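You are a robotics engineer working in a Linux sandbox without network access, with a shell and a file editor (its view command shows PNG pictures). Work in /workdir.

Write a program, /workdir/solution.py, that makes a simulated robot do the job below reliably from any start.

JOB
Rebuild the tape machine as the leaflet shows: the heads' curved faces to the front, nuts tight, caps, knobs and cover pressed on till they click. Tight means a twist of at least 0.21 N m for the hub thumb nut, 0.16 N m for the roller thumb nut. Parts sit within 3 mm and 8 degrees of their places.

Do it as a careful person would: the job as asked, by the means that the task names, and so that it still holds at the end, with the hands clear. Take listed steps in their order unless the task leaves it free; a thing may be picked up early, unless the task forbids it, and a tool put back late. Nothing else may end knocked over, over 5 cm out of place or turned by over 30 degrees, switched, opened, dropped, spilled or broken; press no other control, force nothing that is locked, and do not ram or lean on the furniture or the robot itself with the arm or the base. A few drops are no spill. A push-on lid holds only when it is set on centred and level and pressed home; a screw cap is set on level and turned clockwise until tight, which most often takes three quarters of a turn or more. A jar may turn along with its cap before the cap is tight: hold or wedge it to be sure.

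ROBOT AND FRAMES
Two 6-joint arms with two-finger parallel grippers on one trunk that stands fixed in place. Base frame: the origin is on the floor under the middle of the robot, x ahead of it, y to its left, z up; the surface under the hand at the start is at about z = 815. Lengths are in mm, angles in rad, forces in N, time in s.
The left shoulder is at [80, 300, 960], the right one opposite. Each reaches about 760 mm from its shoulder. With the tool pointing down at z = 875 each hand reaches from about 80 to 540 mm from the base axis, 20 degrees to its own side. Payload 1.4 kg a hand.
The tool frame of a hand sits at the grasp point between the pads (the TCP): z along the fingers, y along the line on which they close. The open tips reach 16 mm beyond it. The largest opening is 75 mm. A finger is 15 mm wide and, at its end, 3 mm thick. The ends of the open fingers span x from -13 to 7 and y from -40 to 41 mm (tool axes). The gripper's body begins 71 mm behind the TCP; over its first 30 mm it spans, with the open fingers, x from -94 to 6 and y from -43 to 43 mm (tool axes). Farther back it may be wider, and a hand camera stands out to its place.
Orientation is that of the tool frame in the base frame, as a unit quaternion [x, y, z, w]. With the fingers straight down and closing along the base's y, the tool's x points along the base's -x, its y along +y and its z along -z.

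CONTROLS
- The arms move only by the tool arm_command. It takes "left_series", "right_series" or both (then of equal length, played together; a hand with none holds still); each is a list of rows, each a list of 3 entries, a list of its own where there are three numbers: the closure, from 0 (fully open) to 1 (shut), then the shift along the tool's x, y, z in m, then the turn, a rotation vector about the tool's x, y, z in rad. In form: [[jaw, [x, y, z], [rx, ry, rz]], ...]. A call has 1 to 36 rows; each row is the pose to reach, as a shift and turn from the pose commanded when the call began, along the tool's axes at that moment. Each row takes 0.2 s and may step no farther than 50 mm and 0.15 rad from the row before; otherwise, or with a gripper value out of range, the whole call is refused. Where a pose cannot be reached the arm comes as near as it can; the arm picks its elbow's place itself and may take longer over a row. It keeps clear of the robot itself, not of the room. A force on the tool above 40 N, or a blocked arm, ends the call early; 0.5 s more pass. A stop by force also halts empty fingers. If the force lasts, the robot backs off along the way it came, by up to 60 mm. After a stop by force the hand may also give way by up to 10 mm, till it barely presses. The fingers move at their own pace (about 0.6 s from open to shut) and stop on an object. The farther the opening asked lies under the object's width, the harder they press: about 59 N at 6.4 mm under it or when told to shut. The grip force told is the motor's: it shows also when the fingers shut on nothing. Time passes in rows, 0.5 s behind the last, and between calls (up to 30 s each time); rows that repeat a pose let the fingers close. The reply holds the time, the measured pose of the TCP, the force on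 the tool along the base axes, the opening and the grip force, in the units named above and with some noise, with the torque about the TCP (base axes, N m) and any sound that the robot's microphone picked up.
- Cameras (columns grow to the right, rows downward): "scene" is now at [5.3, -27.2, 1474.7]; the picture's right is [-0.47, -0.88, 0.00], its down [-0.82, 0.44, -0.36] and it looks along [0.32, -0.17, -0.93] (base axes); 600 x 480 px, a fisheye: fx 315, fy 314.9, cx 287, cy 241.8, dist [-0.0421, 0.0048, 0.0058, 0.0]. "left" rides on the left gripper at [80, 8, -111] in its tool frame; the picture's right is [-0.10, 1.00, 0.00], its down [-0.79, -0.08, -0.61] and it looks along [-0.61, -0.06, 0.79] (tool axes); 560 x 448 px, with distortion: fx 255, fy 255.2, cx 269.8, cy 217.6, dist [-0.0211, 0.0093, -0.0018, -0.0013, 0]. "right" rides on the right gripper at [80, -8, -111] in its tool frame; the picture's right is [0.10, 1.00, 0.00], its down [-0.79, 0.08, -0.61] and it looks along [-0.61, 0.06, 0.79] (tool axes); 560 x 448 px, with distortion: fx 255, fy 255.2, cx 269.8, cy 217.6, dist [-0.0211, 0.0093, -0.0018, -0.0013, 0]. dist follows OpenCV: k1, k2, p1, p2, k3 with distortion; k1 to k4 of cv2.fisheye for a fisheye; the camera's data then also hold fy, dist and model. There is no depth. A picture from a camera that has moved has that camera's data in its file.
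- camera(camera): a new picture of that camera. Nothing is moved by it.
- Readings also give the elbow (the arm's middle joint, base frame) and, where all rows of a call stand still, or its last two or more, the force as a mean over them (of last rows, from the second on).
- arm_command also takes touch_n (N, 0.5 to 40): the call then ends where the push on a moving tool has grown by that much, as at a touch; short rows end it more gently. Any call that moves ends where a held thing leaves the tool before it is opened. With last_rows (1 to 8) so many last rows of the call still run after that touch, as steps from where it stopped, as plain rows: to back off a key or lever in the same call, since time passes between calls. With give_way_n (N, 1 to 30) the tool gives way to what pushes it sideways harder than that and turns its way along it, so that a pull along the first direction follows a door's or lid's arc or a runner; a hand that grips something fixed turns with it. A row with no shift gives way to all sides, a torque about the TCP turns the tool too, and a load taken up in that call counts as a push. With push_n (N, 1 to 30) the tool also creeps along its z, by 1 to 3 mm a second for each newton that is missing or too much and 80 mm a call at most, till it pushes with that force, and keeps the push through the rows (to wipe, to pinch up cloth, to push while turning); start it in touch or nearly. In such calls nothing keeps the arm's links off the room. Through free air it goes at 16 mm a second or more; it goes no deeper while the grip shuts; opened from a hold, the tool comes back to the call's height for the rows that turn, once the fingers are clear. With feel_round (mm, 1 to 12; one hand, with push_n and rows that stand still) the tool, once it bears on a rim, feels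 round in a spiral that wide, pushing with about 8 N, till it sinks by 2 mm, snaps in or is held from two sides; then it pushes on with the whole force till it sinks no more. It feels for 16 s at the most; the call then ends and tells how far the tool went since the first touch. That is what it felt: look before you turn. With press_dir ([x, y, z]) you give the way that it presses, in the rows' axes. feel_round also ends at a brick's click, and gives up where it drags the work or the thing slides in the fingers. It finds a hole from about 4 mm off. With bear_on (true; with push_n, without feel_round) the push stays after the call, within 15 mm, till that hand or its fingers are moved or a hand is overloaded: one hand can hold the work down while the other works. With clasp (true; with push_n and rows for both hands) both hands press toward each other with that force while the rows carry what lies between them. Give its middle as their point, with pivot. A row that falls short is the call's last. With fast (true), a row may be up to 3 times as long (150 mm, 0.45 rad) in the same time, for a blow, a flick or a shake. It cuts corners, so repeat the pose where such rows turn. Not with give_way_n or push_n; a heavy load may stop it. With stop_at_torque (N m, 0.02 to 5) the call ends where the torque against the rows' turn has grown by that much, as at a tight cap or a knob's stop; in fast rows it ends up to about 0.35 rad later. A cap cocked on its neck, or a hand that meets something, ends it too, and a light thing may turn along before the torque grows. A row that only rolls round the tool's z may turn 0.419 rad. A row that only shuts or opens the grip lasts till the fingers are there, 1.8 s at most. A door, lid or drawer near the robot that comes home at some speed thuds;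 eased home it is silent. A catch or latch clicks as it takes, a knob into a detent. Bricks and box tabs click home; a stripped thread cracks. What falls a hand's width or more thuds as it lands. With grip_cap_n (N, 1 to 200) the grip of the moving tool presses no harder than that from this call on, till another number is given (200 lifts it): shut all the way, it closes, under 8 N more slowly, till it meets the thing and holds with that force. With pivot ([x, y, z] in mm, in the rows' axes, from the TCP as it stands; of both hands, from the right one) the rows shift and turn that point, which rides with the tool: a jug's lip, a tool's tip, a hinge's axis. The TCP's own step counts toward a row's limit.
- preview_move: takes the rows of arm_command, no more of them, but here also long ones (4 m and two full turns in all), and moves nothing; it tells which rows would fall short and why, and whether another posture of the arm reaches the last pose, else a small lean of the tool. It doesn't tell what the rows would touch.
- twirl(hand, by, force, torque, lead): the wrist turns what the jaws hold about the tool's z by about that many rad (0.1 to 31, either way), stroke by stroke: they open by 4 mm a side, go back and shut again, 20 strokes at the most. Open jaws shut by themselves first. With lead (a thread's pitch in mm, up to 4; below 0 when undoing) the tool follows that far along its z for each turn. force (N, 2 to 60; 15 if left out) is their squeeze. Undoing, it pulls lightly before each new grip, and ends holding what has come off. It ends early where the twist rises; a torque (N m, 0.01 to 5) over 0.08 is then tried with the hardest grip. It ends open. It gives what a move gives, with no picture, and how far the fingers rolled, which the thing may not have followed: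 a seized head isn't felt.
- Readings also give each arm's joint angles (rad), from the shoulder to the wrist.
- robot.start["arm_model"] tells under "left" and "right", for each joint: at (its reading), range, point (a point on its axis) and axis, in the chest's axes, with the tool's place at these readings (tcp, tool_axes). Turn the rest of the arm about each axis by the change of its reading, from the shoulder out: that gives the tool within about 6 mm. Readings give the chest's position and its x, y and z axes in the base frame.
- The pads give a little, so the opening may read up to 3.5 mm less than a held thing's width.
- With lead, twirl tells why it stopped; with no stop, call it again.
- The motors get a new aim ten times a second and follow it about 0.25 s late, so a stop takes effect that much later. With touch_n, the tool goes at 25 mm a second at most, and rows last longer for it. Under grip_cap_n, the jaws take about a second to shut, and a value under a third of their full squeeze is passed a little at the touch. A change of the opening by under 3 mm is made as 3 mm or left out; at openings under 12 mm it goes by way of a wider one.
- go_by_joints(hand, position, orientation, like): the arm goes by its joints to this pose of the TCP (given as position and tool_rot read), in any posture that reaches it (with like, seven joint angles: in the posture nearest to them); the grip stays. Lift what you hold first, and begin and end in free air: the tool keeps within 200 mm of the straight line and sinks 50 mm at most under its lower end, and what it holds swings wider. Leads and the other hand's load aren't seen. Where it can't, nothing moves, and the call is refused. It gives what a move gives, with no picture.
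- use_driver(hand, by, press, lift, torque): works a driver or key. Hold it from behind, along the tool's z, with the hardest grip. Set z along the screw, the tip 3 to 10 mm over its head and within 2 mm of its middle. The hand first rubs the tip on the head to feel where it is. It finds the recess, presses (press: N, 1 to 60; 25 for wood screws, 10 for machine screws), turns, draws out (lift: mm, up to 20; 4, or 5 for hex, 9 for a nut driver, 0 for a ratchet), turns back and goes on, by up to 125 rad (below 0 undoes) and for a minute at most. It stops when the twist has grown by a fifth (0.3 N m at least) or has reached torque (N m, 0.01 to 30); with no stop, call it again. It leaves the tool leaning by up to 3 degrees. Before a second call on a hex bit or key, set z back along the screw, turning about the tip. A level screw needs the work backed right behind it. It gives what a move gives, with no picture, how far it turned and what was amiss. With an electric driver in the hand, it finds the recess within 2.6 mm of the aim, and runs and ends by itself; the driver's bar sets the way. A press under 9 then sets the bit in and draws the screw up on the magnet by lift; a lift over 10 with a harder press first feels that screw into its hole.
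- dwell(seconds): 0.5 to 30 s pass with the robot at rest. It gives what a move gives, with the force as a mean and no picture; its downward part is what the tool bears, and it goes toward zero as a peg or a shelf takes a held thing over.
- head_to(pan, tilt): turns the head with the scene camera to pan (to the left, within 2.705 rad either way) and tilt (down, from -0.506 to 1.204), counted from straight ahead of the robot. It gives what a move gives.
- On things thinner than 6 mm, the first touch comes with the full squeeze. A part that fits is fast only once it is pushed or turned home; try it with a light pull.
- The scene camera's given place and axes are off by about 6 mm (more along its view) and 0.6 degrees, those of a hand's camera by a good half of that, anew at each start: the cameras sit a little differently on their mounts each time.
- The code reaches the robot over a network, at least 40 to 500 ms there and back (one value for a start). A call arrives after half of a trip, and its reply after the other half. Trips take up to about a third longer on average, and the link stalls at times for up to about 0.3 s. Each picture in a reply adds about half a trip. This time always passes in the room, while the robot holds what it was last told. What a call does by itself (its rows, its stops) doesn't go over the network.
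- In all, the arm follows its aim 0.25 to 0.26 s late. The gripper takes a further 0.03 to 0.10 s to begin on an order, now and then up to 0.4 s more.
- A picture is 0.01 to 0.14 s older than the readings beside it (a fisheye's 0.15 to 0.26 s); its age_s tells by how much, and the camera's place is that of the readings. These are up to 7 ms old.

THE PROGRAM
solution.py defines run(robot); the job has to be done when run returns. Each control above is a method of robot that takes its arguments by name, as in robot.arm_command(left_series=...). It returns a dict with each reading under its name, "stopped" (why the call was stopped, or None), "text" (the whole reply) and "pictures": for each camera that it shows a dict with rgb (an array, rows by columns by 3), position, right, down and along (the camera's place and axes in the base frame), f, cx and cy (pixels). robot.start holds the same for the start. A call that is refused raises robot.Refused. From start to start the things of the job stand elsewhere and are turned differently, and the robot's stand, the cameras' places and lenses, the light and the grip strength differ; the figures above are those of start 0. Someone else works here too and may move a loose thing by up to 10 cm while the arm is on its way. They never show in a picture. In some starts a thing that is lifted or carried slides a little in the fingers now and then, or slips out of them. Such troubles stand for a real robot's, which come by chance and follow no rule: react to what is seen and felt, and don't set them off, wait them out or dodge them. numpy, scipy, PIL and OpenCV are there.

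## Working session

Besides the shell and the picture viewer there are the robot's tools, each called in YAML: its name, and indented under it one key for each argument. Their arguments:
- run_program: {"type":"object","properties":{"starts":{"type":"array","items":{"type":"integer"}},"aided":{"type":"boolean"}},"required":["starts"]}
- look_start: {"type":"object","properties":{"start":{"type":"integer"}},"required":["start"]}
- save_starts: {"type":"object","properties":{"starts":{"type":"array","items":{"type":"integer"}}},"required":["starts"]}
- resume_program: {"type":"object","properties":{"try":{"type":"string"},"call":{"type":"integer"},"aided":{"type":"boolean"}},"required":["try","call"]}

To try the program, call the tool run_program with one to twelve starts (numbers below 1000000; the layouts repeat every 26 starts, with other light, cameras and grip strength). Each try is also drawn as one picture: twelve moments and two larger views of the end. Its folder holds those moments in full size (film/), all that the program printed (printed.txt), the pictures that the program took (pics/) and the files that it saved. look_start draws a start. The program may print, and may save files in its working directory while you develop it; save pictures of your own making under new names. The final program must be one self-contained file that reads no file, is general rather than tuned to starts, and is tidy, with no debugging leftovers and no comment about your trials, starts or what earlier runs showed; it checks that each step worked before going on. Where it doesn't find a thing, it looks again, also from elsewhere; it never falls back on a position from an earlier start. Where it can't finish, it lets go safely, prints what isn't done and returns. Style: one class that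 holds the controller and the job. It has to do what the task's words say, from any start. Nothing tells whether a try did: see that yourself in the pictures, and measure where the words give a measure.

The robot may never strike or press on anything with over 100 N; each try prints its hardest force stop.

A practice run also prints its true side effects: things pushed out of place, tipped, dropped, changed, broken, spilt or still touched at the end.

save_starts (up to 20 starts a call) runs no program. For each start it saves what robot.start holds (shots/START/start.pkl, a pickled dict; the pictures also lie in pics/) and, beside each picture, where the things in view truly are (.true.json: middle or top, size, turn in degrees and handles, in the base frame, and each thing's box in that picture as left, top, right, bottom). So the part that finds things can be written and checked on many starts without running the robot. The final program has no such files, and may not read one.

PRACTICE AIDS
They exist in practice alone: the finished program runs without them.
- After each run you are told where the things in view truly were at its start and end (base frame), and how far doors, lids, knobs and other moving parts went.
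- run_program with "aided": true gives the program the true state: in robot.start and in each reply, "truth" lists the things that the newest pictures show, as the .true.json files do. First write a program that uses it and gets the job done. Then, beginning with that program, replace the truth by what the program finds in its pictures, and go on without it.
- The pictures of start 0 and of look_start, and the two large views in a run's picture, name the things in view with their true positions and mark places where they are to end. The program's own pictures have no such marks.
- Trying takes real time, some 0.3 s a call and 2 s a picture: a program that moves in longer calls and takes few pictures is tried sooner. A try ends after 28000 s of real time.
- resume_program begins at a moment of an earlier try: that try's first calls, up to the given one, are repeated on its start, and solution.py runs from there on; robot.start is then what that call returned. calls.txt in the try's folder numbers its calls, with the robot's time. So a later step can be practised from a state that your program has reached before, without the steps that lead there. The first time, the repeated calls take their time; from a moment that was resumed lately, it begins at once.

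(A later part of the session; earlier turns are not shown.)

```bash
cd /workdir/dev/src; cat 50_class.py 55_see.py
```

```text
class TapeMachineJob:
    """The controller of both arms and the job they do."""

    def __init__(self, robot):
        self.robot = robot
        self.arms = {hand: self.describe_arm(hand) for hand in HANDS}
        self.parts, self.lost = [], set()
        self.fixtures = machine_solids() + [block(0, 0, 2000, 2000, TABLE - 100, TABLE)]
        self.table = self.fixtures[-1]
        self.deck = self.working = self.spots = self.sharpness = None
        self.clicked = False
        self.note_readings(robot.start)
        for arm in self.arms.values():
            arm.aim = arm.told = arm.reading

    # ------------------------------------------------------------------------------------------------------ readings

    def describe_arm(self, hand):
        start = self.robot.start
        model = start["arm_model"][hand]
        used = [0, 1, 3, 4, 5, 6]
        points = np.array(model["point"])[used] + start["chest position"]
        axes = unit(np.array(model["axis"])[used])
        tool = pose(np.add(model["tcp"], start["chest position"]),
                    Rotation.from_matrix(np.transpose(model["tool_axes"])).as_matrix())
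        wrist = points[4] + axes[4] * ((points[5] - points[4]) @ axes[4])
        arm = Record(hand=hand, side=1 if hand == "left" else -1, foot=np.r_[points[0, :2], points[1, 2]],
                     shoulder=np.linalg.norm((points[1] - points[0])[:2]),
                     links=np.linalg.norm(np.diff([*points[1:4], wrist], axis=0), axis=1),
                     hand_offset=(tool[:3, 3] - wrist) @ tool[:3, :3], mount=from_twist(CAMERA_MOUNTS[hand]),
                     base=pose((0, 0, -PANEL_HEIGHT)), errors=0 * ARM_ERRORS, spread=np.diag(ARM_ERRORS ** 2),
                     sightings=[], finger_sightings=[], offset=np.eye(4), jaw=FULL_OPENING, load=None, width=0.0,
                     rows=[], bias=np.eye(4), fell_short=False, viewpoints=None, last_view=None)
        senses = np.sign([axes[0, 2], 1, 1, 1, axes[4] @ np.cross(axes[3], points[3] - wrist), -axes[5] @ tool[:3, 2]])
        ends = np.array(model["range"])[used].T - np.array(model["at"])[used]
        arm.limits = np.sort(arm_angles(arm, tool) + senses * ends, axis=0)
        arm.limits[0, 2] = STRAIGHTEST_ELBOW
        return arm

    def note_readings(self, reply):
        for hand, arm in self.arms.items():
            arm.reading = pose(reply[hand + "_position"], Rotation.from_quat(reply[hand + "_tool_rot"]).as_matrix())
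            arm.angles = arm_angles(arm, arm.reading)
            arm.opening = reply[hand + "_gripper_width"]
            arm.force, arm.moment = np.array(reply[hand + "_contact_force"]), np.array(reply[hand + "_moment"])
        self.clicked |= any(sound in reply["text"].partition("heard")[2] for sound in ("snap", "click"))
        return reply

    @staticmethod
    def tool(arm):
        return arm.offset @ true_tool(arm, arm.angles)

    @staticmethod
    def aimed(arm):
        """Where the tool would truly be if the arm stood just as it was last told."""
        return true_tool(arm, arm_angles(arm, arm.aim))

    @staticmethod
    def relaxed(arm):
        """The pose to ask for to take all strain off the arm."""
        return true_tool(arm, arm.angles)

    def distance_to(self, arm, goal):
        return np.linalg.norm((goal - self.tool(arm))[:3, 3])

    def held_pose(self, arm):
        return self.tool(arm) @ arm.load.in_hand

    @staticmethod
    def load_points(arm):
        return arm.load and carried(arm.load.in_hand, part_hull(arm.load.kind))

    # -------------------------------------------------------------------------------------------------------- motion

    def send(self, arm, aims, wait=True, may_stop=False, **options):
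        """Play poses of the base frame, one a row.  Without wait they are kept back, to go out with the next ones.

        Returns whether the robot stopped short of their end.
        """
        arm.rows += [(float(1 - arm.jaw / FULL_OPENING), aim) for aim in aims]
        arm.aim = aims[-1]
        while wait and arm.rows:
            twists = to_twist(inverse(arm.told) @ np.array([aim for _, aim in arm.rows[:36]]))
            count = np.argmax(np.r_[np.linalg.norm(twists[:, 3:], axis=1), np.inf] > 2.95)
            rows, arm.rows = arm.rows[:count], arm.rows[count:]
            series = [[jaw, (twist[:3] / 1000).tolist(), twist[3:].tolist()] for (jaw, _), twist in zip(rows, twists)]
            try:
                reply = self.note_readings(self.robot.arm_command(**{arm.hand + "_series": series}, **options))
            except self.robot.Refused as refusal:
                arm.rows, arm.aim = [], arm.told
                raise Trouble(f"a move was refused: {refusal}")
            arm.told = rows[-1][1]
            arm.fell_short |= "out of reach" in reply["text"]
            if "out of reach" in reply["text"]: say('  SHORT',reply["text"].partition("the arm can:")[2].split('\n')[0]) #DBG
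            if reply["stopped"]:
                arm.rows, arm.aim, arm.told = [], arm.reading, arm.reading
                if may_stop:
                    return True
                raise Trouble(reply["stopped"])
        return False

    def follow(self, arm, path, pace=45.0, ending=(), **options):
        """Run through joint angles, given close together, at up to pace mm a row, easing in and out.

        The ending holds joint angles for rows that follow as they are.
        """
        aims = np.concatenate([[arm.aim], arm_frames(arm, within_reach(arm, path))[0]])
        steps = to_twist(inverse(aims[:-1]) @ aims[1:])
        costs = np.maximum(np.linalg.norm(steps[:, :3], axis=1) / pace,
                           np.linalg.norm(steps[:, 3:], axis=1) / np.minimum(0.4 if options.get("fast") else 0.14, pace / 200))
        covered = np.r_[0, np.cumsum(costs + 1e-9)]
        speeds = np.r_[0.5, np.ones(max(0, int(np.ceil(covered[-1] - 1.35)))), 0.6, 0.25]
        marks = np.interp(np.cumsum(speeds) / speeds.sum() * covered[-1], covered, np.arange(len(covered)))
        index = np.minimum(marks.astype(int), len(steps) - 1)
        rows = aims[index] @ from_twist(steps[index] * (marks - index)[:, None])
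        return self.send(arm, np.concatenate([rows, arm_frames(arm, within_reach(arm, np.reshape(ending, (-1, 6))))[0]]), **options)

    def move_straight(self, arm, goal, pace=25.0, shake=False, **options):
        """With shake, a dying shake at the end frees the joints from their friction."""
        path = angles_for(arm, between(self.aimed(arm), goal, np.linspace(0.1, 1, 10)))
        ending = path[-1] + np.outer([1.5, 1.5, -1.1, -1.1, 0.8, 0.8, -0.5, -0.5, 0.25, 0], DITHER) if shake else ()
        return self.follow(arm, path, pace, ending, **options)

    def note_bias(self, arm):
        """Note by how much the arm's aim lies off its tool, while that stands in free air."""
        arm.bias = self.aimed(arm) @ inverse(self.tool(arm))

    def shift(self, arm, goal, pace=12.0, **options):
        """Move by as much as the tool truly is from a goal."""
        self.note_bias(arm)
        return self.move_straight(arm, arm.bias @ goal, pace, **options)

    def settle(self, arm, goal, tolerance):
        """Bring the tool to a pose in free air, exactly above all in x and y."""
        for attempt in range(4):
            miss = (goal - self.tool(arm))[:3, 3]
            say('    settle',miss) #DBG
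            if np.hypot(*miss[:2]) < tolerance and abs(miss[2]) < 4 or attempt == 3:
                return
            self.shift(arm, between(self.tool(arm), goal, 0.8 if attempt else 1.0), shake=True)

    def set_jaw(self, arm, opening, **options):
        arm.jaw = float(np.clip(opening, 0, FULL_OPENING))
        return self.send(arm, np.array([arm.aim] * 2), **options)

    @staticmethod
    def parking_angles(arm):
        return arm_angles(arm, pose(arm.foot + about(2, 1.45 * arm.side) @ (250, 0, 35), tool_axes(1.45 * arm.side, 0)))

    # ------------------------------------------------------------------------------------------ pictures, calibration

    def take_picture(self, camera):
        picture = self.robot.camera(camera=camera)["pictures"][camera]
        axes = Rotation.from_matrix(np.transpose([picture["right"], picture["down"], picture["along"]])).as_matrix()
        image = np.asarray(picture["rgb"], np.float32)
        return Record(image=image, told=pose(picture["position"], axes), hidden=np.zeros(image.shape[:2], np.uint8),
                      focal=np.array([picture["f"], picture.get("fy", picture["f"])]),
                      centre=np.array([picture["cx"], picture["cy"]]), fisheye=picture.get("model") == "fisheye",
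                      distortion=np.array(picture.get("dist", np.zeros(5)), float), located=False, doubt=np.full(3, 10.0), arm=None)

    @staticmethod
    def camera_pose(arm, angles, errors):
        return true_tool(arm, angles, errors) @ true_mount(arm, errors[..., 16:22])

    def camera_slopes(self, arm, angles):
        """The camera's poses at these readings, and how each moves with each of the arm's errors."""
        nudges = np.vstack([0 * ARM_ERRORS, np.diag(ARM_ERRORS * 1e-3)])
        poses = self.camera_pose(arm, angles[:, None], arm.errors + nudges)
        slopes = to_twist(inverse(poses[:, :1]) @ poses[:, 1:]) / (ARM_ERRORS * 1e-3)[:, None]
        return poses[:, 0], np.swapaxes(slopes, 1, 2)

    @staticmethod
    def play_spread(slopes):
        by_play = slopes[..., 6:12] * JOINT_PLAY
        return by_play @ np.swapaxes(by_play, -1, -2) + np.diag([0.2] * 3 + [0.0007] * 3) ** 2

    def calibrate(self, arm):
        """Fit the arm's errors to all the camera poses that the deck has shown."""
        angles, seen, spreads = (np.reshape([sighting[i] for sighting in arm.sightings], (-1, *shape))
                                 for i, shape in enumerate([(6,), (4, 4), (6, 6)]))
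        for _ in range(3):
            poses, slopes = self.camera_slopes(arm, angles)
            misses = to_twist(inverse(poses) @ seen)
            weights = np.linalg.inv(spreads + self.play_spread(slopes))
            weights /= 1 + (np.einsum("ni,nij,nj->n", misses, weights, misses) * (len(angles) > 6) / 40)[:, None, None]
            information = np.diag(ARM_ERRORS ** -2.0) + np.einsum("nia,nij,njb->ab", slopes, weights, slopes)
            pull = np.einsum("nia,nij,nj->a", slopes, weights, misses) - arm.errors / ARM_ERRORS ** 2
            if arm.finger_sightings:
                mounts, spreads_of_mounts = zip(*arm.finger_sightings)
                weight = np.linalg.inv(np.mean(spreads_of_mounts, 0) + np.diag([0.3] * 3 + [0.002] * 3) ** 2)
                information[16:22, 16:22] += weight
                pull[16:22] += weight @ (np.median(mounts, 0) - arm.errors[16:22])
            arm.spread = np.linalg.inv(information)
            arm.errors = arm.errors + arm.spread @ pull

    def locate(self, view, spread):
        """Correct a view's pose by the deck's edges.  Returns the fit, or None where too little of the deck shows."""
        def deck_for(twist):
            return view.pose @ inverse(from_twist(twist)) @ inverse(view.pose)

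        edges, fit = deck_edges(view.pose[:3, 3]), None
        edges = edges[unblocked(edges[:, :3], view.pose[:3, 3], self.solids(fixed=False), 2)]
        if np.sqrt(np.trace(spread[3:, 3:])) + np.sqrt(np.trace(spread[:3, :3])) / 400 < 0.03:
            fit = fit_edges(view, lambda eye: edges, deck_for, spread * 4)
        if fit is None or fit.seen > 60 and fit.share < 0.6:
            wider = spread + np.diag([2.5] * 3 + [0.006] * 3) ** 2
            fit = fit_edges(view, lambda eye: edges, deck_for, wider * 4, search_edges(view, edges, deck_for, wider))
        fit = fit if fit.hits >= 50 and fit.share >= 0.6 else None
        if fit:
            view.pose = view.pose @ from_twist(fit.values)
        ahead = view.pose[:3, :3] @ np.c_[np.eye(3), np.cross(np.eye(3), 140 * UP).T]
        view.doubt = np.sqrt(np.diag(ahead @ (fit.spread if fit else spread * 4) @ ahead.T))
        view.located = bool(fit) and (view.fisheye or view.doubt.max() < 0.8)
        return fit

    def sight_fingers(self, arm, view):
        """Learn from the fingers' outlines how the camera sits on its hand."""
        view.pose = np.eye(4)
        edges = finger_edges(arm.opening)
        fit = fit_edges(view, lambda eye: edges, lambda errors: inverse(true_mount(arm, errors)),
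                        np.diag(ARM_ERRORS[16:22] * 1.3) ** 2, arm.errors[16:22], reaches=(14, 10, 6, 4, 2, 2))
        if fit.share > 0.7:
            arm.finger_sightings.append((fit.values, fit.spread))
            self.calibrate(arm)

    def look(self, arm):
        """A picture from a hand, with the camera's and the tool's true poses."""
        view = self.take_picture(arm.hand)
        angles = arm_angles(arm, view.told @ inverse(arm.mount))
        if arm.load is None and arm.opening > 30 and len(arm.finger_sightings) < 5:
            self.sight_fingers(arm, view)
        (camera,), (slopes,) = self.camera_slopes(arm, angles[None])
        view.arm, view.pose, view.tool = arm, arm.offset @ camera, arm.offset @ true_tool(arm, angles)
        view.hidden = outlines(view, [carried(view.tool, body) for body in gripper_bodies(arm.opening)], 3)
        if arm.load:
            hull = carried(view.tool @ arm.load.in_hand, part_hull(arm.load.kind))
            view.hidden |= outlines(view, [np.vstack([hull, hull - 6 * UP])], 6)
        expected = view.pose
        fit = self.locate(view, slopes @ arm.spread @ slopes.T + self.play_spread(slopes))
        if fit:
            view.tool = view.pose @ inverse(expected) @ view.tool
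            arm.sightings.append((angles, view.pose, np.linalg.inv(fit.information + np.diag([1e-3] * 3 + [10] * 3))))
            self.calibrate(arm)
        view.angles, view.fit, arm.offset, arm.last_view = angles, fit, view.tool @ inverse(true_tool(arm, angles)), view
        return view

    def look_with_head(self, pan, tilt):
        self.note_readings(self.robot.head_to(pan=float(pan), tilt=float(tilt)))
        self.note_readings(self.robot.dwell(seconds=0.5))
        view = self.take_picture("scene")
        view.pose = view.told if self.deck is None else inverse(self.deck) @ view.told
        return view

    def find_deck(self):
        """Look about for the machine and make its frame the frame of all work."""
        pattern = np.full((76, 116, 3), (55, 100, 140), np.float32)
        for colour, x, y, deep, wide in (((130, 80, 55), 0, 0, 125, 200), ((170, 168, 155), 0, 0, 125, 188),
                                         ((170, 125, 25), -40, 0, 17, 50), ((235, 230, 190), 60, 0, 15, 55)):
            pattern[round(38 + (x - deep) / 4):round(38 + (x + deep) / 4),
                    round(58 + (y - wide) / 4):round(58 + (y + wide) / 4)] = colour
        for pan, tilt in ((0, 0.95), (0.5, 0.95), (-0.5, 0.95), (0, 0.6)):
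            view = self.look_with_head(pan, tilt)
            grid, matches = plan_grid((0, -800), (1000, 800), 4, PANEL_HEIGHT), []
            for turn in np.arange(-0.6, 0.61, 0.04):
                points = grid @ about(2, turn).T
                match = cv2.matchTemplate(sample(view.image, project(view, points)), pattern, cv2.TM_CCOEFF_NORMED)
                row, column = np.unravel_index(np.argmax(match), match.shape)
                matches.append((match.max(), pose(points[row + 38, column + 58], about(2, turn))))
            view.pose = inverse(max(matches, key=lambda match: match[0])[1]) @ view.told
            if self.locate(view, np.diag([8] * 3 + [0.015] * 3) ** 2):
                deck = view.told @ inverse(view.pose)
                self.deck = pose((*deck[:2, 3], PANEL_HEIGHT), about(2, heading_of(deck)))
                for arm in self.arms.values():
                    arm.base = inverse(self.deck)
                base = inverse(self.deck)
                self.fixtures.append(block(*base[:2, 3], 163, 420, 778 - PANEL_HEIGHT, 855 - PANEL_HEIGHT, heading_of(base)))
                return view
        raise Trouble("the tape machine was not found")


    # ------------------------------------------------------------------------------------------- what is on the table

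    def sought(self, part):
        """Whether a part is told by its colours: all are on the table, and on the panel those of a kind that has been lost."""
        return part.in_hand is None and part.seat is None and (part.pose[2, 3] < TABLE + 30 or part.kind.upright in self.lost)

    def blockers(self, view):
        """All that may hide a loose part in a picture."""
        solids = [solid for solid in self.fixtures if solid[7] > TABLE] + [
            solid for part in self.parts if part.in_hand is None and not self.sought(part) for solid in part_solids(part.kind, part.pose)]
        for arm in self.arms.values():
            joints = carried(arm.base, arm_frames(arm, arm.angles)[1])
            hand = carried(self.tool(arm), np.array([(-20, 0, -25), (-45, 0, -90), (60, 0, -115)], float))
            for x, y, z in np.vstack([*np.linspace(joints[:-1], joints[1:], 4), hand]):
                if np.linalg.norm((x, y, z) - view.pose[:3, 3]) > 220 or arm is not view.arm:
                    solids.append(block(x, y, 60, 60, z - 55, z + 55))
        return solids

    def observe(self, view):
        """Bring the list of things on the table up to date with a picture.  Returns those that it shows."""
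        if not read_colours(view, self.table, self.blockers(view)):
            return []
        eye, reach, shown = view.pose[:3, 3], view.focal[0] * (4.0 if view.fisheye else 2.2), []
        ranges = np.linalg.norm(self.spots - eye, axis=1)
        clear = (sample(view.depth, project(view, self.spots + 10 * UP)) > ranges - 10) & (ranges < reach)
        self.sharpness = np.maximum(self.sharpness, clear * view.focal[0] / ranges)
        loose, lost = [part for part in self.parts if self.sought(part)], [kind for kind in KINDS.values() if kind in self.lost and self.wanted(kind)]
        fallen, spots = [shape for kind in lost for shape in FALLEN[kind]], self.spots[ranges < reach]
        found = find_parts(view, spots[spots[:, 2] < 0], [*KINDS.values(), *fallen])
        for matches in found + (find_parts(view, spots[spots[:, 2] == 0], lost + fallen) if lost else []):
            best = max(matches, key=lambda match: match.score)
            gaps = [apart(part, best) for part in loose]
            part = loose[np.argmin(gaps)] if min(gaps, default=1) < 1 else new_part(best.kind, best.pose)
            shares = np.array([self.fit_standing(view, part, match.pose, (3, 3, 1, 0.15), match.kind).share
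                               if match.score > 0.3 * best.score else 0 for match in matches])
            merits = np.array([match.score / best.score for match in matches]).clip(0) + 1.5 * shares
            known = part in self.parts and part.kind is matches[np.argmax(merits)].kind
            if shares[np.argmax(merits)] < (0.3 if known else 0.5) or part in shown or not self.on_table(best.pose[:3, 3], 20):
                continue
            shown.append(part)
            if part not in self.parts:
                self.parts.append(part)
            distance = np.linalg.norm(best.pose[:3, 3] - eye)
            sharpness = best.shown / best.whole * view.focal[0] / distance
            for match, worth in zip(matches, merits):
                part.votes[match.kind] = part.votes.get(match.kind, 0) + sharpness ** 3 * worth
            match = max(matches, key=lambda match: part.votes[match.kind] * (1 if self.wanted(match.kind) else 0.75))
            sharpness *= (best.shown / best.whole) ** 2 * (1 if view.located or distance < 260 else 0.3)
            if sharpness > 0.6 * part.sharpness or match.kind is not part.kind:
                part.kind, part.pose, part.sharpness = match.kind, match.pose, max(sharpness, part.sharpness)
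        for part in loose:
            distance = np.linalg.norm(part.pose[:3, 3] - eye)
            if part not in shown and view.focal[0] / distance > min(0.7, part.sharpness):
                spots = project(view, carried(part.pose, FACES[part.kind][:, :3]))
                visible = sample(view.open.astype(np.float32), spots) > 0.9
                if visible.mean() > 0.5 and sample(view.explained, spots)[visible].mean() > 0.8:
                    self.forget(part, lost=False)
        return shown

    def wanted(self, kind):
        """How many parts of a kind have still to be fitted."""
        return COUNTS[kind.name] - sum(part.kind is kind.upright and part.seated for part in self.parts)

    def forget(self, part, *frames, lost=True):
        """Give up a part's place; all round it, and round other poses, wants looking at again.  What is lost may have fallen."""
        if lost:
            self.lost.add(part.kind.upright)
        self.parts = [other for other in self.parts if other is not part]
        for frame in frames or [part.pose]:
            self.sharpness[np.linalg.norm((self.spots - frame[:3, 3])[:, :2], axis=1) < 150] = 0

    def survey_with_head(self):
        for arm in self.arms.values():
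            self.park(arm)
        views = [self.look_with_head(np.arctan2(*self.deck[1::-1, 3]) / 2 + pan, 0.95) for pan in (-0.45, 0.45, 0)]
        for view in views:
            self.locate(view, np.diag([8] * 3 + [0.015] * 3) ** 2)
        if self.spots is None:
            readable = [view for view in views if read_colours(view, self.table, self.blockers(view))]
            self.table, solids = find_furnishings(readable, self.fixtures[-1])
            self.fixtures += solids
            spots = plan_grid((-400, -800), (500, 800), 4, TABLE).reshape(-1, 3)
            spots = spots[self.on_table(spots, 6) & (self.reaches(spots).min(0) < 800)]
            spots[(np.abs(spots[:, :2]) < DECK_HALF).all(1), 2] = 0
            self.spots = spots[distances(spots + np.outer(np.where(spots[:, 2] < 0, 10, 6), UP), self.fixtures, 8) > 4]
            self.sharpness = 1.0 * (self.spots[:, 2] == 0)
        for view in views:
            self.observe(view)

    def on_table(self, points, margin):
        x, y, yaw, deep, wide = self.table[:5]
        return (np.abs((points - (x, y, 0)) @ about(2, yaw))[..., :2] < (deep - margin, wide - margin)).all(-1)

    def viewpoints(self, arm):
        """Joint angles at which a hand stands in free air with its camera looking down."""
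        if arm.viewpoints is None:
            swing, bend, rise, pitch, yaw, roll = np.random.default_rng(0).uniform(
                (-1.1, 0, 0.1, -0.5, -0.5, -1.95), (1.1, 1, 0.9, 1.1, 0.5, 1.95), (9000, 6)).T
            elbow = 0.45 + 1.7 * bend ** 2
            angles = vectors(swing, np.pi / 2 - rise - elbow / 2, elbow, rise - elbow / 2 - np.pi / 2 - pitch, yaw, roll)
            tools = true_tool(arm, angles)
            angles = angles[(joint_room(arm, angles) > 0.08) & (arm.side * carried(self.deck, tools[:, :3, 3])[:, 1] > -120)
                            & (tools[:, 2, 3] > 65) & (tools[:, 2, 3] < 330) & ((tools @ arm.mount)[:, 2, 2] < -0.35)]
            arm.viewpoints = angles[self.clearance(arm, angles, FULL_OPENING, self.fixtures, most=40) > 22][:2500]
        return arm.viewpoints

    def look_for(self, points, wanted=0.0, arms=None):
        """Take the picture that adds most to the sharpness, in pixels per mm, with which points have been seen."""
        options = []
        for arm in arms or self.arms.values():
            angles, view, load = self.viewpoints(arm), arm.last_view, self.load_points(arm)
            opening = arm.opening if arm.load else FULL_OPENING
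            cameras = self.camera_pose(arm, angles, arm.errors)
            eyes, lens = cameras[:, None, :3, 3], Record(**{**vars(view), "pose": np.eye(4)})
            lens.hidden = outlines(lens, [carried(inverse(arm.mount), body) for body in gripper_bodies(opening) + [load] * bool(arm.load)], 15)
            lens.hidden[:20] = lens.hidden[:, :20] = lens.hidden[:, -20:] = 1
            seen = in_sight(lens, carried(inverse(cameras), points)) & unblocked(points, eyes, self.walls(), 4)
            sharpness = np.minimum(view.focal[0] / np.linalg.norm(points - eyes, axis=-1), 1.2) * unit(eyes - points)[..., 2] ** 0.3
            gains = (seen * np.maximum(sharpness - wanted, 0)).sum(1)
            gains *= 1 + 0.3 * in_sight(lens, carried(inverse(cameras), DECK_CORNERS)).mean(1) + 0.1 * (arm is self.working)
            best = np.argsort(-gains)[:300]
            best = best[np.argmax(self.clearance(arm, angles[best], opening, self.solids(), load, 20) > 15)]
            options.append((gains[best], arm, best))
        _, arm, index = max(options, key=lambda option: option[0])
        angles, arm.viewpoints = arm.viewpoints[index], np.delete(arm.viewpoints, index, 0)
        self.use(arm)
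        arm.jaw = 0 if arm.load else FULL_OPENING
        self.travel(arm, true_tool(arm, angles))
        return self.look(arm)

    def survey_with_hands(self):
        """Look once at what has been seen worst."""
        urgent = np.flatnonzero(self.sharpness < 0.2)
        chosen = np.r_[urgent[::1 + len(urgent) // 250], np.arange(0, len(self.spots), 1 + len(self.spots) // 150)]
        self.observe(self.look_for(self.spots[chosen] + 12 * UP, self.sharpness[chosen]))

    def look_at(self, part, arm=None):
        return self.look_for(carried(part.pose, part_hull(part.kind)[::5] * (1, 1, 0.5) + part.kind.height / 2 * UP), arms=arm and [arm])

    def loose_parts(self, *kinds):
        """The parts of some kinds that are still to be fitted: first those that are or were in hand, then the best seen."""
        return sorted((part for part in self.parts if part.kind.upright in kinds and not part.seated),
                      key=lambda part: (part.in_hand is None, not part.handled, -part.sharpness))

    def take_stock(self, *kinds):
        """Look about till enough parts of these kinds are known.  Things of which there are too many are looked at first."""
        inspected = []
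        for attempt in range(40):
            missing = [kind.name for kind in kinds if len(self.loose_parts(kind)) < self.wanted(kind)]
            if not missing:
                return
            say('  search',missing,attempt,(self.sharpness<0.2).sum()) #DBG
            doubtful = [part for part in self.loose_parts(*KINDS.values()) if part not in inspected and part.seat is None
                        and len(self.loose_parts(part.kind.upright)) > self.wanted(part.kind)]
            if attempt % 13 == (0 if len(kinds) == 1 else 12):
                if attempt:
                    self.sharpness *= 0.3
                    self.lost.update(KINDS[name] for name in missing)
                self.survey_with_head()
            elif doubtful:
                inspected.append(min(doubtful, key=lambda part: part.sharpness))
                self.observe(self.look_at(inspected[-1]))
            else:
                self.survey_with_hands()
        if not all(self.loose_parts(kind) for kind in kinds):
            raise Trouble(f"no {missing[0]} was found")
```

```bash
cd /workdir/dev/src; cat 70_act.py
```

```text
    # ------------------------------------------------------------------------------------------------------ measuring

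    def fit_standing(self, view, part, frame, spreads, kind=None):
        """Fit a part that stands near a pose to a picture, with these doubts about its x, y, z and yaw."""
        kind = kind or part.kind
        edges = part_edges(kind, (inverse(frame) @ view.pose)[:3, 3])
        edges = edges[unblocked(carried(frame, edges[:, :3]), view.pose[:3, 3], self.solids(without=part), slack=6)]

        def frame_for(values):
            return pose(values[..., :3]) @ frame @ pose(axes=about(2, values[..., 3]))

        fit = fit_edges(view, lambda eye: edges, lambda values: swollen(frame_for(values), kind, values[..., 4]),
                        np.diag([*spreads[:3], spreads[3] if kind.box else 1e-3, SIZE_DOUBT]) ** 2,
                        reaches=(10, 7, 5, 3, 2, 2)[2 * (max(spreads) < 2.5):])
        fit.pose = frame_for(fit.values)
        fit.merit = merit(view, kind, fit)
        return fit

    def measure(self, view, part, spread):
        """Correct a standing part's place, and the hand's height, by a picture.  Returns whether that shows it."""
        spreads = (spread, spread, np.clip(view.doubt[2], 0.4, 3.0), 0.15)
        turns = np.arange(12 if part.kind.box and spread > 3 else 1) * np.pi / 6
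        fit = max((self.fit_standing(view, part, part.pose @ pose(axes=about(2, turn)), spreads) for turn in turns),
                  key=lambda fit: fit.merit)
        if fit.share < 0.65 and fit.seen > 40:
            steps, rises = np.arange(-14, 15, 7), [0] if view.located else np.arange(-10, 11, 5)
            starts = pose(vectors(*np.meshgrid(steps, steps, rises)).reshape(-1, 3)) @ part.pose
            moved = max((self.fit_standing(view, part, start, (4, 4, spreads[2], 0.15)) for start in starts), key=lambda fit: fit.merit)
            fit = moved if moved.share > max(0.65, fit.share + 0.15) and moved.hits > fit.hits else fit
        say('  measure',view.call,view.located,view.doubt.round(1),(fit.pose-part.pose)[:3,3].round(1),fit.hits,fit.seen) #DBG
        if fit.share < 0.55 or fit.hits < 25:
            return False
        level = pose((part.pose - fit.pose)[2, 3] * UP)
        part.pose, view.arm.offset = level @ fit.pose, level @ view.arm.offset
        return True

    def sits_home(self, arm, part):
        """Look how a part stands on its post, and return whether that is as it should."""
        kind, seat = part.kind, part.seat
        yaws = np.arange(4) * np.pi / 2 if kind.name in HEAD_HUES else [0.0]
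        starts = seat @ pose(np.outer(np.arange(0, entry_height(seat) + 3, 3), UP)[:, None], about(2, yaws)).reshape(-1, 4, 4)
        for attempt in range(3):
            view = self.look_at(part, arm) if attempt else self.look(arm)
            fit, askew = (max((self.fit_standing(view, part, start, spreads) for start in starts), key=lambda fit: fit.merit)
                          for spreads in ((0.5, 0.5, 2, 0.03), (4, 4, 2, 0.12)))
            height = (fit.pose - seat)[2, 3]
            say('  height',view.call,view.located,height.round(1),'felt',(part.pose-seat)[2,3].round(1),fit.values[:2].round(1),heading_of(fit.pose).round(2),fit.hits,fit.seen,'askew',(askew.pose-seat)[:3,3].round(1),askew.hits,askew.seen,self.check(part)) #DBG
            if fit.share > max(0.55, askew.share - 0.2) and fit.hits >= 25:
                part.pose = pose((*seat[:2, 3], fit.pose[2, 3]), fit.pose[:3, :3])
                return height < {"loose": 4.5, "click": 2.8 if kind.box else 3.5, "screw": 2.5}[kind.fit] and abs(heading_of(fit.pose)) < 0.5
            if attempt and view.located and askew.share > 0.65 and askew.hits >= 25:
                part.pose = askew.pose
                return False
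        self.forget(part)
        raise Trouble(f"the {kind.name} is not seen on its post")

    def measure_held(self, view, part):
        """Fit a held part's pose in the hand to a picture.  It sits as it was gripped, unless that fits clearly worse."""
        kind, frame = part.kind, view.tool @ part.in_hand
        ahead = unit(np.cross(view.tool[:3, 1], frame[:3, 2]))
        middle = pose(carried(view.tool, PAD[None])[0], np.c_[ahead, np.cross(frame[:3, 2], ahead), frame[:3, 2]])

        def fitted(spreads, start=None, turn=0.0):
            def frame_for(values):
                return middle @ from_twist(values[..., :6]) @ inverse(middle) @ frame @ pose(axes=about(2, turn))

            fit = fit_edges(view, lambda eye: part_edges(kind, eye), lambda values: swollen(frame_for(values), kind, values[..., 6]),
                            np.diag([*spreads, 0.03 if kind.box else 1e-3, SIZE_DOUBT]) ** 2, start, 0 * view.hidden, (6, 4, 3, 2, 2))
            fit.pose, fit.turn = frame_for(fit.values), turn
            return fit

        fit = max((fitted((1.5, 1.0, 1.2, 0.008, 0.01), turn=turn) for turn in np.arange(4 if kind.name in HEAD_HUES else 1) * np.pi / 2),
                  key=lambda fit: merit(view, kind, fit) * (0.7 if fit.turn else 1))
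        if fit.share < 0.85 or np.linalg.norm(fit.values[:3]) > 2.5:
            slid = max((fitted((4.0, 1.0, 6.0, 0.008, 0.01), (x, 0, z, 0, 0, 0, 0), fit.turn)
                        for x in (0, -5, 5, -10, 10) for z in (0, -6, -12)), key=lambda fit: fit.hits)
            if slid.hits > fit.hits + 0.05 * fit.seen or slid.hits > 0.95 * fit.hits and slid.values[2] < -3:
                fit = slid
        if fit.share < 0.7:
            tilts = sorted(np.arange(-12, 13) * 0.09, key=abs)[:25 if kind is COVER else 9]
            tipped = max((fitted((3.0, 1.0, 4.0, 0.015, 0.3), (0, 0, z, 0, tilt, 0, 0), fit.turn) for z in (0, -6) for tilt in tilts),
                         key=lambda fit: fit.hits)
            if tipped.share > fit.share + 0.12:
                fit = tipped
        say('  held',view.call,view.located,fit.values[:3].round(1),(fit.values[3:]*100).round(1),fit.hits,fit.seen,'TURNED'*bool(fit.turn)) #DBG
        if fit.share > 0.5:
            part.in_hand = inverse(view.tool) @ fit.pose
        return fit.share

    # ------------------------------------------------------------------------------------------------ moving one part

    def approach(self, part, pick):
        """Bring the open hand over a part and look at it.  Returns whether the grip that was planned still suits it."""
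        arm, kind, planned = pick.arm, part.kind, part.pose

        def shows(view):
            coloured = self.sought(part) and part in self.observe(view)
            return part in self.parts and (self.measure(view, part, 4.0) or coloured)

        def inspect():
            for _ in range(2):
                if part in self.parts and shows(self.look_at(part, arm)):
                    return True
            self.forget(part)
            return False

        def unchanged():
            if kind is COVER and abs(heading_of(inverse(planned) @ part.pose)) > np.pi / 2:
                part.pose = part.pose @ pose(axes=about(2, np.pi))
            change = to_twist(inverse(planned) @ part.pose)
            return part.kind is kind and np.linalg.norm(change[:3]) < 18 and abs(change[5]) < 0.3

        self.use(arm)
        if pick.blind and not (inspect() and unchanged()):
            return False
        arm.jaw = pick.opening
        self.travel(arm, pose(pick.out + 5 * UP) @ part.pose @ pick.hold)
        if not shows(self.look(arm)) and not pick.blind:
            if not (inspect() and unchanged()):
                return False
            arm.jaw = pick.opening
            self.travel(arm, pose(pick.out + 5 * UP) @ part.pose @ pick.hold)
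            self.look(arm)
        if not (part in self.parts and unchanged()):
            return False
        way = angles_for(arm, pose(np.outer((0, 0.3, 0.6, 1), pick.out)) @ part.pose @ pick.hold)
        pick.gap = self.clearance(arm, way, pick.opening, self.solids(without=part)).min()
        return pick.gap > -part.moves and joint_room(arm, way).min() > 0

    def pick_up(self, part, pick):
        """Grip a part that the hand stands over, and begin to lift it."""
        arm, kind = pick.arm, part.kind
        room = min(pick.gap, (pick.opening - pick.width) / 2)
        self.settle(arm, pose(pick.out) @ part.pose @ pick.hold, np.clip(room - 3, 1.2, 3.0))
        self.shift(arm, part.pose @ pick.hold)
        self.measure(self.look(arm), part, 2.0)
        goal = part.pose @ pick.hold
        say('  down',(goal - self.tool(arm))[:3, 3]) #DBG
        if 7 < self.distance_to(arm, goal) < 14:
            self.shift(arm, goal)
        if self.distance_to(arm, goal) > 7:
            self.move_straight(arm, pose(pick.out) @ self.relaxed(arm), 15)
            raise Trouble(f"the fingers did not come down round the {kind.name}")
        if self.distance_to(arm, goal) > 1.5:
            self.shift(arm, goal, wait=False)
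        self.set_jaw(arm, 0)
        say('  grip',arm.opening,round(pick.width,1),(goal - self.tool(arm))[:3, 3]) #DBG
        if not (-4.5 - 4 * abs(pick.shift) < arm.opening - pick.width < 2.5
                or not (pick.square and kind is kind.upright) and arm.opening > 10):
            self.set_jaw(arm, pick.opening, wait=False)
            self.move_straight(arm, pose(pick.out) @ self.aimed(arm), 15)
            self.forget(part)
            raise Trouble(f"what the fingers met is not as wide as the {kind.name}")
        part.in_hand, part.handled, arm.load, arm.width = inverse(self.tool(arm)) @ part.pose, True, part, pick.width
        part.in_hand[1, 3] = inverse(pick.hold)[1, 3]
        way = angles_for(arm, pose(np.outer((0.3, 0.6, 1), pick.out)) @ goal)
        if part.seat is not None:
            self.move_straight(arm, raised(self.aimed(arm), entry_height(part.seat) + 14 - (part.pose - part.seat)[2, 3]), 15, wait=False)
        elif self.clearance(arm, way, arm.opening, self.solids(), self.load_points(arm)).min() > 1:
            self.move_straight(arm, pose(pick.out) @ self.aimed(arm), 15, wait=False)
        part.seat = None

    def let_go(self, arm, part, frame):
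        """Take the strain off the arm, open the fingers and draw them away upward."""
        self.move_straight(arm, raised(self.relaxed(arm), -1.0), 15, wait=False)
        self.set_jaw(arm, arm.opening + 9, wait=False)
        part.in_hand, part.pose, arm.load = None, frame, None
        self.move_straight(arm, raised(self.aimed(arm), part.kind.height + 5), 15)

    def put_down(self, arm, frame):
        """Stand the held part on the table or the panel."""
        part = arm.load
        self.travel(arm, raised(frame @ inverse(part.in_hand), 16))
        self.measure_held(self.look(arm), part)
        frame = frame @ pose(axes=about(2, np.round(heading_of(inverse(frame) @ self.held_pose(arm)) / (np.pi / 2)) * np.pi / 2))
        self.shift(arm, raised(frame, -5) @ inverse(part.in_hand), 6)
        self.let_go(arm, part, pose((*self.held_pose(arm)[:2, 3], frame[2, 3]), frame[:3, :3]))
        part.moves, part.sharpness = part.moves + 1, 0.5

    def check_hold(self, view):
        part = view.arm.load
        if view.arm.opening < 5 or self.measure_held(view, part) < 0.45:
            raise Trouble(f"the {part.kind.name} does not sit well in the fingers")

    def regrip(self, arm, quarters, pitch):
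        """Stand the held part, tipped by some quarter turns about the fingers' closing line; swing the opened hand round it
        to a new pitch, and grip it again.  Where the hand can't lean far enough, the part drops the last few degrees."""
        part, kind, solids, opening = arm.load, arm.load.kind, self.solids(), min(arm.width + 18, FULL_OPENING)
        across = part.in_hand[1, :3]
        lying = resting(kind, about(1, quarters * QUARTER) @ about(2, np.arctan2(across[0], across[1])))
        point = carried(lying, max(kind.height - 10, min(kind.height - 3, 12)) * UP[None])[0]
        if kind.box:
            point[2] = max(point[2], carried(lying, part_hull(kind))[:, 2].max() - 18.5)

        def swing(tilt):
            first = lying @ inverse(part.in_hand)
            first = first @ pose(PAD, about(1, tilt * np.sign(pitch_of(first)))) @ pose(-PAD)
            rest = pose(point, tool_axes(0, np.linspace(pitch_of(first), pitch, 7)[1:])) @ pose(-PAD)
            return off_the_ground(np.concatenate([first[None], rest]))

        spots = pose(self.free_spots(30, solids, self.tool(arm)[:3, 3], count=30)[:, None], about(2, HEADINGS[::2])).reshape(-1, 4, 4)
        tilts, outs = np.arange(1 if kind is COVER and quarters % 2 else 4) * 0.07, np.tile(20 * UP, (len(spots), 1))
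        costs = np.array([self.rate(arm, spots @ swing(tilt)[0], outs, opening, solids) + 25 * tilt for tilt in tilts])
        costs += self.rate(arm, spots @ swing(0)[-1], outs, opening, solids)
        tilt, spot = tilts[np.argmin(costs.min(1))], spots[np.argmin(costs.min(0))]
        say('== regrip',kind.name,arm.hand,self.robot.t,len(self.robot.log),quarters,pitch_of(lying@inverse(part.in_hand)).round(2),round(pitch,2),tilt,spot[:3,3].round(),costs.min()) #DBG
        if costs.min() == np.inf:
            raise Trouble(f"there is no room to turn the {kind.name}")
        self.use(arm)
        self.travel(arm, raised(spot @ swing(tilt)[0], 16))
        self.measure_held(self.look(arm), part)
        self.shift(arm, raised(spot @ swing(tilt)[0], -5), 6)
        spot[:2, 3] += (self.tool(arm) - spot @ swing(tilt)[0])[:2, 3]
        tools = spot @ swing(tilt)
        self.move_straight(arm, raised(self.relaxed(arm), -1.0), 15, wait=False)
        try:
            self.set_jaw(arm, opening)
            self.note_bias(arm)
            self.follow(arm, angles_for(arm, arm.bias @ tools[1:]), 16)
            self.settle(arm, tools[-1], 2.0)
        finally:
            self.set_jaw(arm, 0)
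            part.in_hand = inverse(self.tool(arm)) @ spot @ lying
            part.in_hand[1, 3] = 0
        say('  swung',(self.tool(arm)-tools[-1])[:3,3],arm.force,arm.opening) #DBG
        self.move_straight(arm, raised(self.aimed(arm), 45), 12)
        self.check_hold(self.look(arm))

    def stow(self, arm, **options):
        """Stand the held part in a waiting place; first grip it anew till the fingers come from above."""
        part = arm.load
        for _ in range(4):
            pitch = pitch_of(inverse(part.in_hand))
            if LEAST_PITCH < pitch < 0.75:
                break
            quarters = np.ceil((pitch - MOST_PITCH - 0.2) / QUARTER) if pitch > 0 else np.floor((pitch - LEAST_PITCH + 0.2) / QUARTER)
            self.regrip(arm, quarters, (MOST_PITCH + 0.1 * (part.kind is COVER), 0.0, LEAST_PITCH)[int(np.sign(quarters)) + 1])
        frames, onward = self.waiting_places(part, pose(SEATS[part.kind.name][0]), **options)
        put = self.best_put(arm, inverse(part.in_hand), arm.width, frames, part.kind.height + 10, self.solids(), onward)
        if put.cost == np.inf:
            raise Trouble(f"the hand reaches no free place for the {part.kind.name}")
        self.use(arm)
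        self.put_down(arm, put.frame)

    # ------------------------------------------------------------------------------------------------ fitting one part

    def carrying(self, arm, seat, spot, heights):
        """Joint angles that bring the held part's foot to heights over a spot of its seat."""
        return angles_for(arm, arm.bias @ pose(vectors(*spot, heights)) @ seat @ inverse(arm.load.in_hand))

    def peck(self, arm, seat, touches, spot, level, lift):
        """Lift the held part, set it down on a spot of a level, and add to the touches where its foot has come to rest.

        Each joint comes from the same side every time, so that its friction leaves much the same lag, which is
        allowed for from then on.
        """
        path = self.carrying(arm, seat, spot, level + np.r_[lift, np.linspace(lift / 2, -PECK_DEPTH, 5)])
        path[0] -= 0.0015 * lift * np.where(path[-1] < path[0] - 0.002, -1, 1)
        clear = max(0, level + lift / 2 - (inverse(arm.bias) @ self.aimed(arm) @ arm.load.in_hand - seat)[2, 3])
        self.follow(arm, np.array([angles_for(arm, raised(self.aimed(arm), clear)), path[0]]), 25, path[1:])
        landed = (self.held_pose(arm) - seat)[:3, 3]
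        arm.bias = pose((*np.clip(spot - landed[:2], -3.5, 3.5) / (1.2 + len(touches) ** 0.7), 0)) @ arm.bias
        touches.append(landed)
        say('  peck',np.array(spot),landed,round(level,1),arm.force[2]) #DBG

    def seek_hole(self, arm, seat, touches, middle, doubt, lift, tries):
        """Peck at the likeliest spots till the held part sinks in.  Each touch on top rules out the spot where it was."""
        offsets = SEARCH_SPOTS - middle
        for _ in range(tries):
            chances = (1 + np.einsum("xyi,ij,xyj->xy", offsets, np.linalg.inv(doubt), offsets) / 4) ** -3
            top = top_level(touches)
            for touch in touches:
                near = np.exp(-(np.linalg.norm(SEARCH_SPOTS - touch[:2], axis=2) / 1.2) ** 4)
                chances *= 0.02 + near if touch[2] < top - SUNK_IN else 1 - 0.9 * near
            self.peck(arm, seat, touches, SEARCH_SPOTS.reshape(-1, 2)[np.argmax(gaussian_filter(chances, 3.5))], top, lift)
            if touches[-1][2] < top - SUNK_IN:
                return True
        return False

    def thread_on(self, arm, seat, attempt):
        """Feel for the post with the held part, and return whether it has gone on.

        The first touch is made beside the post's middle, to feel its height.  The camera judges distance worst: what
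        the height was out by moves the guess along its line of sight, and the doubt is longest along that line.
        """
        part, entry, touches, error = arm.load, entry_height(seat), [], 0.0
        view = self.look(arm)
        if self.measure_held(view, part) < 0.45 or np.linalg.norm(to_twist(inverse(seat) @ self.held_pose(arm))[3:]) > 0.6:
            raise Trouble(f"the {part.kind.name} does not sit well in the fingers")
        sight = unit((view.tool @ part.in_hand - view.pose)[:3, 3])
        self.note_bias(arm)
        self.peck(arm, seat, touches, 6 * (np.array([1, 0]) if part.kind.box else (-1) ** attempt * unit(view.tool[:2, 1])), entry, 9)
        if touches[0][2] > entry - 6.5:
            middle = sight[:2] * (0.25 + 0.49 * (entry - touches[0][2])) / max(np.hypot(*sight[:2]), 0.5)
            doubt = (0.8 ** 2 * np.eye(2) + 0.7 ** 2 * np.outer(sight[:2], sight[:2])) * (1 + attempt)
            if not self.seek_hole(arm, seat, touches, middle, doubt, 9, 11):
                return False
            error = top_level(touches) - entry
            say('  IN',part.kind.name,len(touches),'sight',sight,'across',unit(view.tool[:2,1]),'middle',middle,'landed',touches[-1],'top',round(error,2)) #DBG
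        elif np.hypot(*touches[0][:2]) > 3.5:
            return False
        correction = pose((*-touches[-1][:2] * (part.kind is not COVER), -error))
        part.in_hand = inverse(self.tool(arm)) @ correction @ self.held_pose(arm)
        return True

    def slide_down(self, arm, seat):
        """Take the held part down its post; where it catches on a shoulder, feel for the way over that.

        Returns the height that it has got to.
        """
        landed = (self.held_pose(arm) - seat)[:3, 3] * UP
        for _ in range(5):
            aim = max(landed[2] - 26, -8)
            self.follow(arm, self.carrying(arm, seat, landed[:2] / 2, np.array([aim])), 6)
            landed = (self.held_pose(arm) - seat)[:3, 3]
            say('  home',landed,arm.force) #DBG
            if landed[2] > max(aim + 7, 3.3 if arm.load.kind is COVER else 11):
                touches = [landed]
                found = self.seek_hole(arm, seat, touches, np.zeros(2), np.eye(2), 3, 6)
                landed = touches[-1]
                if not found:
                    break
            elif aim < -4:
                break
        return landed[2]

    def set_on_post(self, arm, seat):
        """Carry the held part to its seat and leave it there, as far down as it goes.  Caps and knobs are pressed on."""
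        part, kind, entry = arm.load, arm.load.kind, entry_height(seat)
        frame = self.best_seating(arm, inverse(part.in_hand), arm.width, kind, seat, self.solids()).frame
        self.clicked = False
        for attempt in range(3):
            self.travel(arm, raised(frame @ inverse(part.in_hand), entry + 12))
            if self.thread_on(arm, frame, attempt) and (kind.fit == "screw" or self.slide_down(arm, frame) < entry - 5):
                break
            self.move_straight(arm, raised(self.relaxed(arm), entry + 22 - (self.held_pose(arm) - seat)[2, 3]), 15, wait=False)
        else:
            raise Trouble(f"the {kind.name} did not go onto its post")
        part.seat, frame = seat, raised(frame, (self.held_pose(arm) - seat)[2, 3])
        if kind.fit == "click" and not kind.box:
            self.bear_down(arm, frame[:3, 3] + kind.height / 2 * UP, np.inf)
        self.let_go(arm, part, frame)

    def turning_arc(self, kind, seat):
        """The hand that can turn a nut farthest in one stroke, and its tool's poses along that stroke."""
        headings, solids, best = -np.arange(0, 4 * np.pi, ARC_STEP), self.solids(), (-np.inf, None, None)
        solids = [solid for solid in solids if np.hypot(*(solid[:2] - seat[:2, 3])) > 3 or solid[7] < seat[2, 3] + 1]
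        for arm in self.arms.values():
            for pitch in PITCHES[3:]:
                tools = seat @ holds(kind, headings, pitch, STYLES[0])[0]
                angles = angles_for(arm, tools)
                free = (joint_room(arm, angles) > 0.12) & (joint_room(arm, angles_for(arm, raised(tools, 35))) > 0.03)
                if free.any():
                    free[free] = self.clearance(arm, angles[free], kind.grip + 12, solids) > 2
                ends = np.flatnonzero(np.diff(np.r_[False, free, False])).reshape(-1, 2)
                for first, last in ends:
                    score = min((last - first) * ARC_STEP, 2.7) * (1 - 0.3 * abs(pitch)) * (1 + 0.15 * (arm is self.working))
                    spare = max(0, (last - first - 54) // 2)
                    if score > best[0]:
                        best = (score, arm, tools[first + spare:last - spare])
        if best[0] < 0.2:
            raise Trouble("no hand can turn the nut")
        return best[1:]

    def twist_felt(self, arm, seat):
        """The torque on the hand about an upright axis."""
        lever = self.deck[:3, :3] @ (self.tool(arm) - seat)[:3, 3] / 1000
        return (arm.moment + np.cross(lever, arm.force))[2]

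    def tighten(self, part):
        """Turn a nut clockwise, stroke by stroke, and return whether it has come tight.

        The strokes are brisk while the nut stands high, then watchful, and once the twist rises they are cut into
        small steps till it is well over the mark.
        """
        kind, seat = part.kind, part.seat
        arm, arc = self.turning_arc(kind, seat)
        height, at, lead = (part.pose - seat)[2, 3], len(arc) // 2, ARC_STEP * kind.pitch / (2 * np.pi)
        say('  arc',arm.hand,len(arc)*ARC_STEP,np.arccos(-arc[0,2,2]).round(2),height.round(1)) #DBG
        self.use(arm)
        arm.jaw = kind.grip + 12
        self.travel(arm, raised(arc[at], height + 18))
        self.look(arm)
        self.settle(arm, raised(arc[at], height + 16), 1.5)
        self.shift(arm, raised(arc[at], height), wait=False)
        arc = inverse(arm.offset) @ arc
        self.set_jaw(arm, 0)
        free, wary, firm, turned = [0.06], 0, 0, 0.0
        while firm < 8 and turned < 70 and abs(arm.opening - kind.grip + 1) < 4:
            brisk = not wary and height - len(arc) * lead > 1.2
            if at == len(arc) - 1:
                at = 0
                self.set_jaw(arm, kind.grip + 12, wait=False)
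                self.follow(arm, angles_for(arm, raised(arc[::-1], height)), 56, wait=False, fast=True)
                self.set_jaw(arm, 0, wait=not brisk, fast=True)
            last = min(at + 2, len(arc) - 1) if wary else len(arc) - 1
            path = angles_for(arm, raised(arc[at + 1:last + 1], height - (3 if turned < 4 else 1)))
            if brisk:
                self.follow(arm, path, 56, fast=True)
            elif wary:
                self.follow(arm, path, 28)
            elif self.follow(arm, path, 28, may_stop=True, stop_at_torque=0.35):
                wary, last = 4, at + np.argmin(np.abs(wrap(heading_of(arc[at:]) - heading_of(true_tool(arm, arm.angles)))))
            twist = self.twist_felt(arm, seat) - np.median(free)
            if not wary:
                free.append(twist + np.median(free))
            wary = 4 if twist > 0.17 else max(wary - 1, 0)
            firm = firm + (4 if twist > 0.42 else 1) if twist > 1.5 * kind.torque else 0
            turned, height, at = turned + (last - at) * ARC_STEP, max(0, height - (last - at) * lead), last
            part.pose = raised(seat, height)
            say('  turn',round(turned,1),'h',round(height,1),'twist',twist.round(2),np.median(free).round(2),(self.tool(arm)-arm.offset@arc[at])[:3,3].round(1),arm.opening,wary) #DBG
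        self.let_go(arm, part, part.pose)
        return self.sits_home(arm, part) and firm >= 8

    @staticmethod
    def bearing(arm, angles, point):
        """How far beyond these angles the joints must be told to go for the tool to bear down on a point with 1 N."""
        tools = true_tool(arm, angles + np.vstack([np.zeros(6), 1e-5 * np.eye(6)]))
        moves = carried(tools[1:] @ inverse(tools[0]), point[None])[:, 0] - point
        return -moves[:, 2] / 1e-5 / 1000 / JOINT_STIFFNESS

    def bear_down(self, arm, point, leeway):
        """Press down on a point, harder and harder, till it clicks or the tool has slid by the leeway; then ease off."""
        angles, start, last = arm_angles(arm, arm.aim), self.aimed(arm), 0
        push = self.bearing(arm, angles, point)
        for force in (13, 20, 26, 31, 36, 41, 46):
            stopped = self.follow(arm, angles + np.outer(np.linspace(last, force, 5)[1:], push), 10, may_stop=True)
            last, slid = force, np.linalg.norm((self.tool(arm) - inverse(arm.bias) @ start)[:2, 3])
            say('  push',force,(self.tool(arm)-inverse(arm.bias)@start)[:3,3].round(1),arm.force,stopped,self.clicked) #DBG
            if self.clicked or stopped or slid > leeway:
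                break
        self.follow(arm, np.linspace(arm_angles(arm, arm.aim), arm.angles, 8)[1:], 25)

    def press_home(self, part):
        """Press on a part's top with the shut fingers, and return whether it has clicked."""
        top, solids = part.pose[:3, 3] + part.kind.height * UP, self.solids(without=part)
        heading, pitch = (a.ravel() for a in np.meshgrid(HEADINGS, np.arange(-3, 8) / 10))
        corners = vectors(np.interp(pitch, (-0.1, 0.1), (-5, 5.5)), 0, FINGER_TIP)
        tools = pose(top, tool_axes(heading, pitch)) @ pose(-corners)
        options = []
        for arm in self.arms.values():
            costs = self.rate(arm, tools, np.tile(15 * UP, (len(tools), 1)), 0, solids) + 2 * (arm is not self.working)
            for i in np.argsort(costs)[:60]:
                angles = angles_for(arm, tools[i])
                pressing = angles + 38 * self.bearing(arm, angles, top)
                options.append((costs[i] + max(3 - min(joint_room(arm, pressing) * 100, body_room(arm, pressing)), 0), arm, tools[i]))
        cost, arm, tool = min(options, key=lambda option: option[0])
        self.use(arm)
        arm.jaw = 0
        self.travel(arm, raised(tool, 12))
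        self.look(arm)
        self.settle(arm, raised(tool, 10), 1.5)
        self.shift(arm, tool, wait=False)
        self.bear_down(arm, top, (part.kind.box or [part.kind.radius])[0] - 3)
        self.move_straight(arm, raised(self.relaxed(arm), 30), 15)
        return self.sits_home(arm, part) and self.clicked
```

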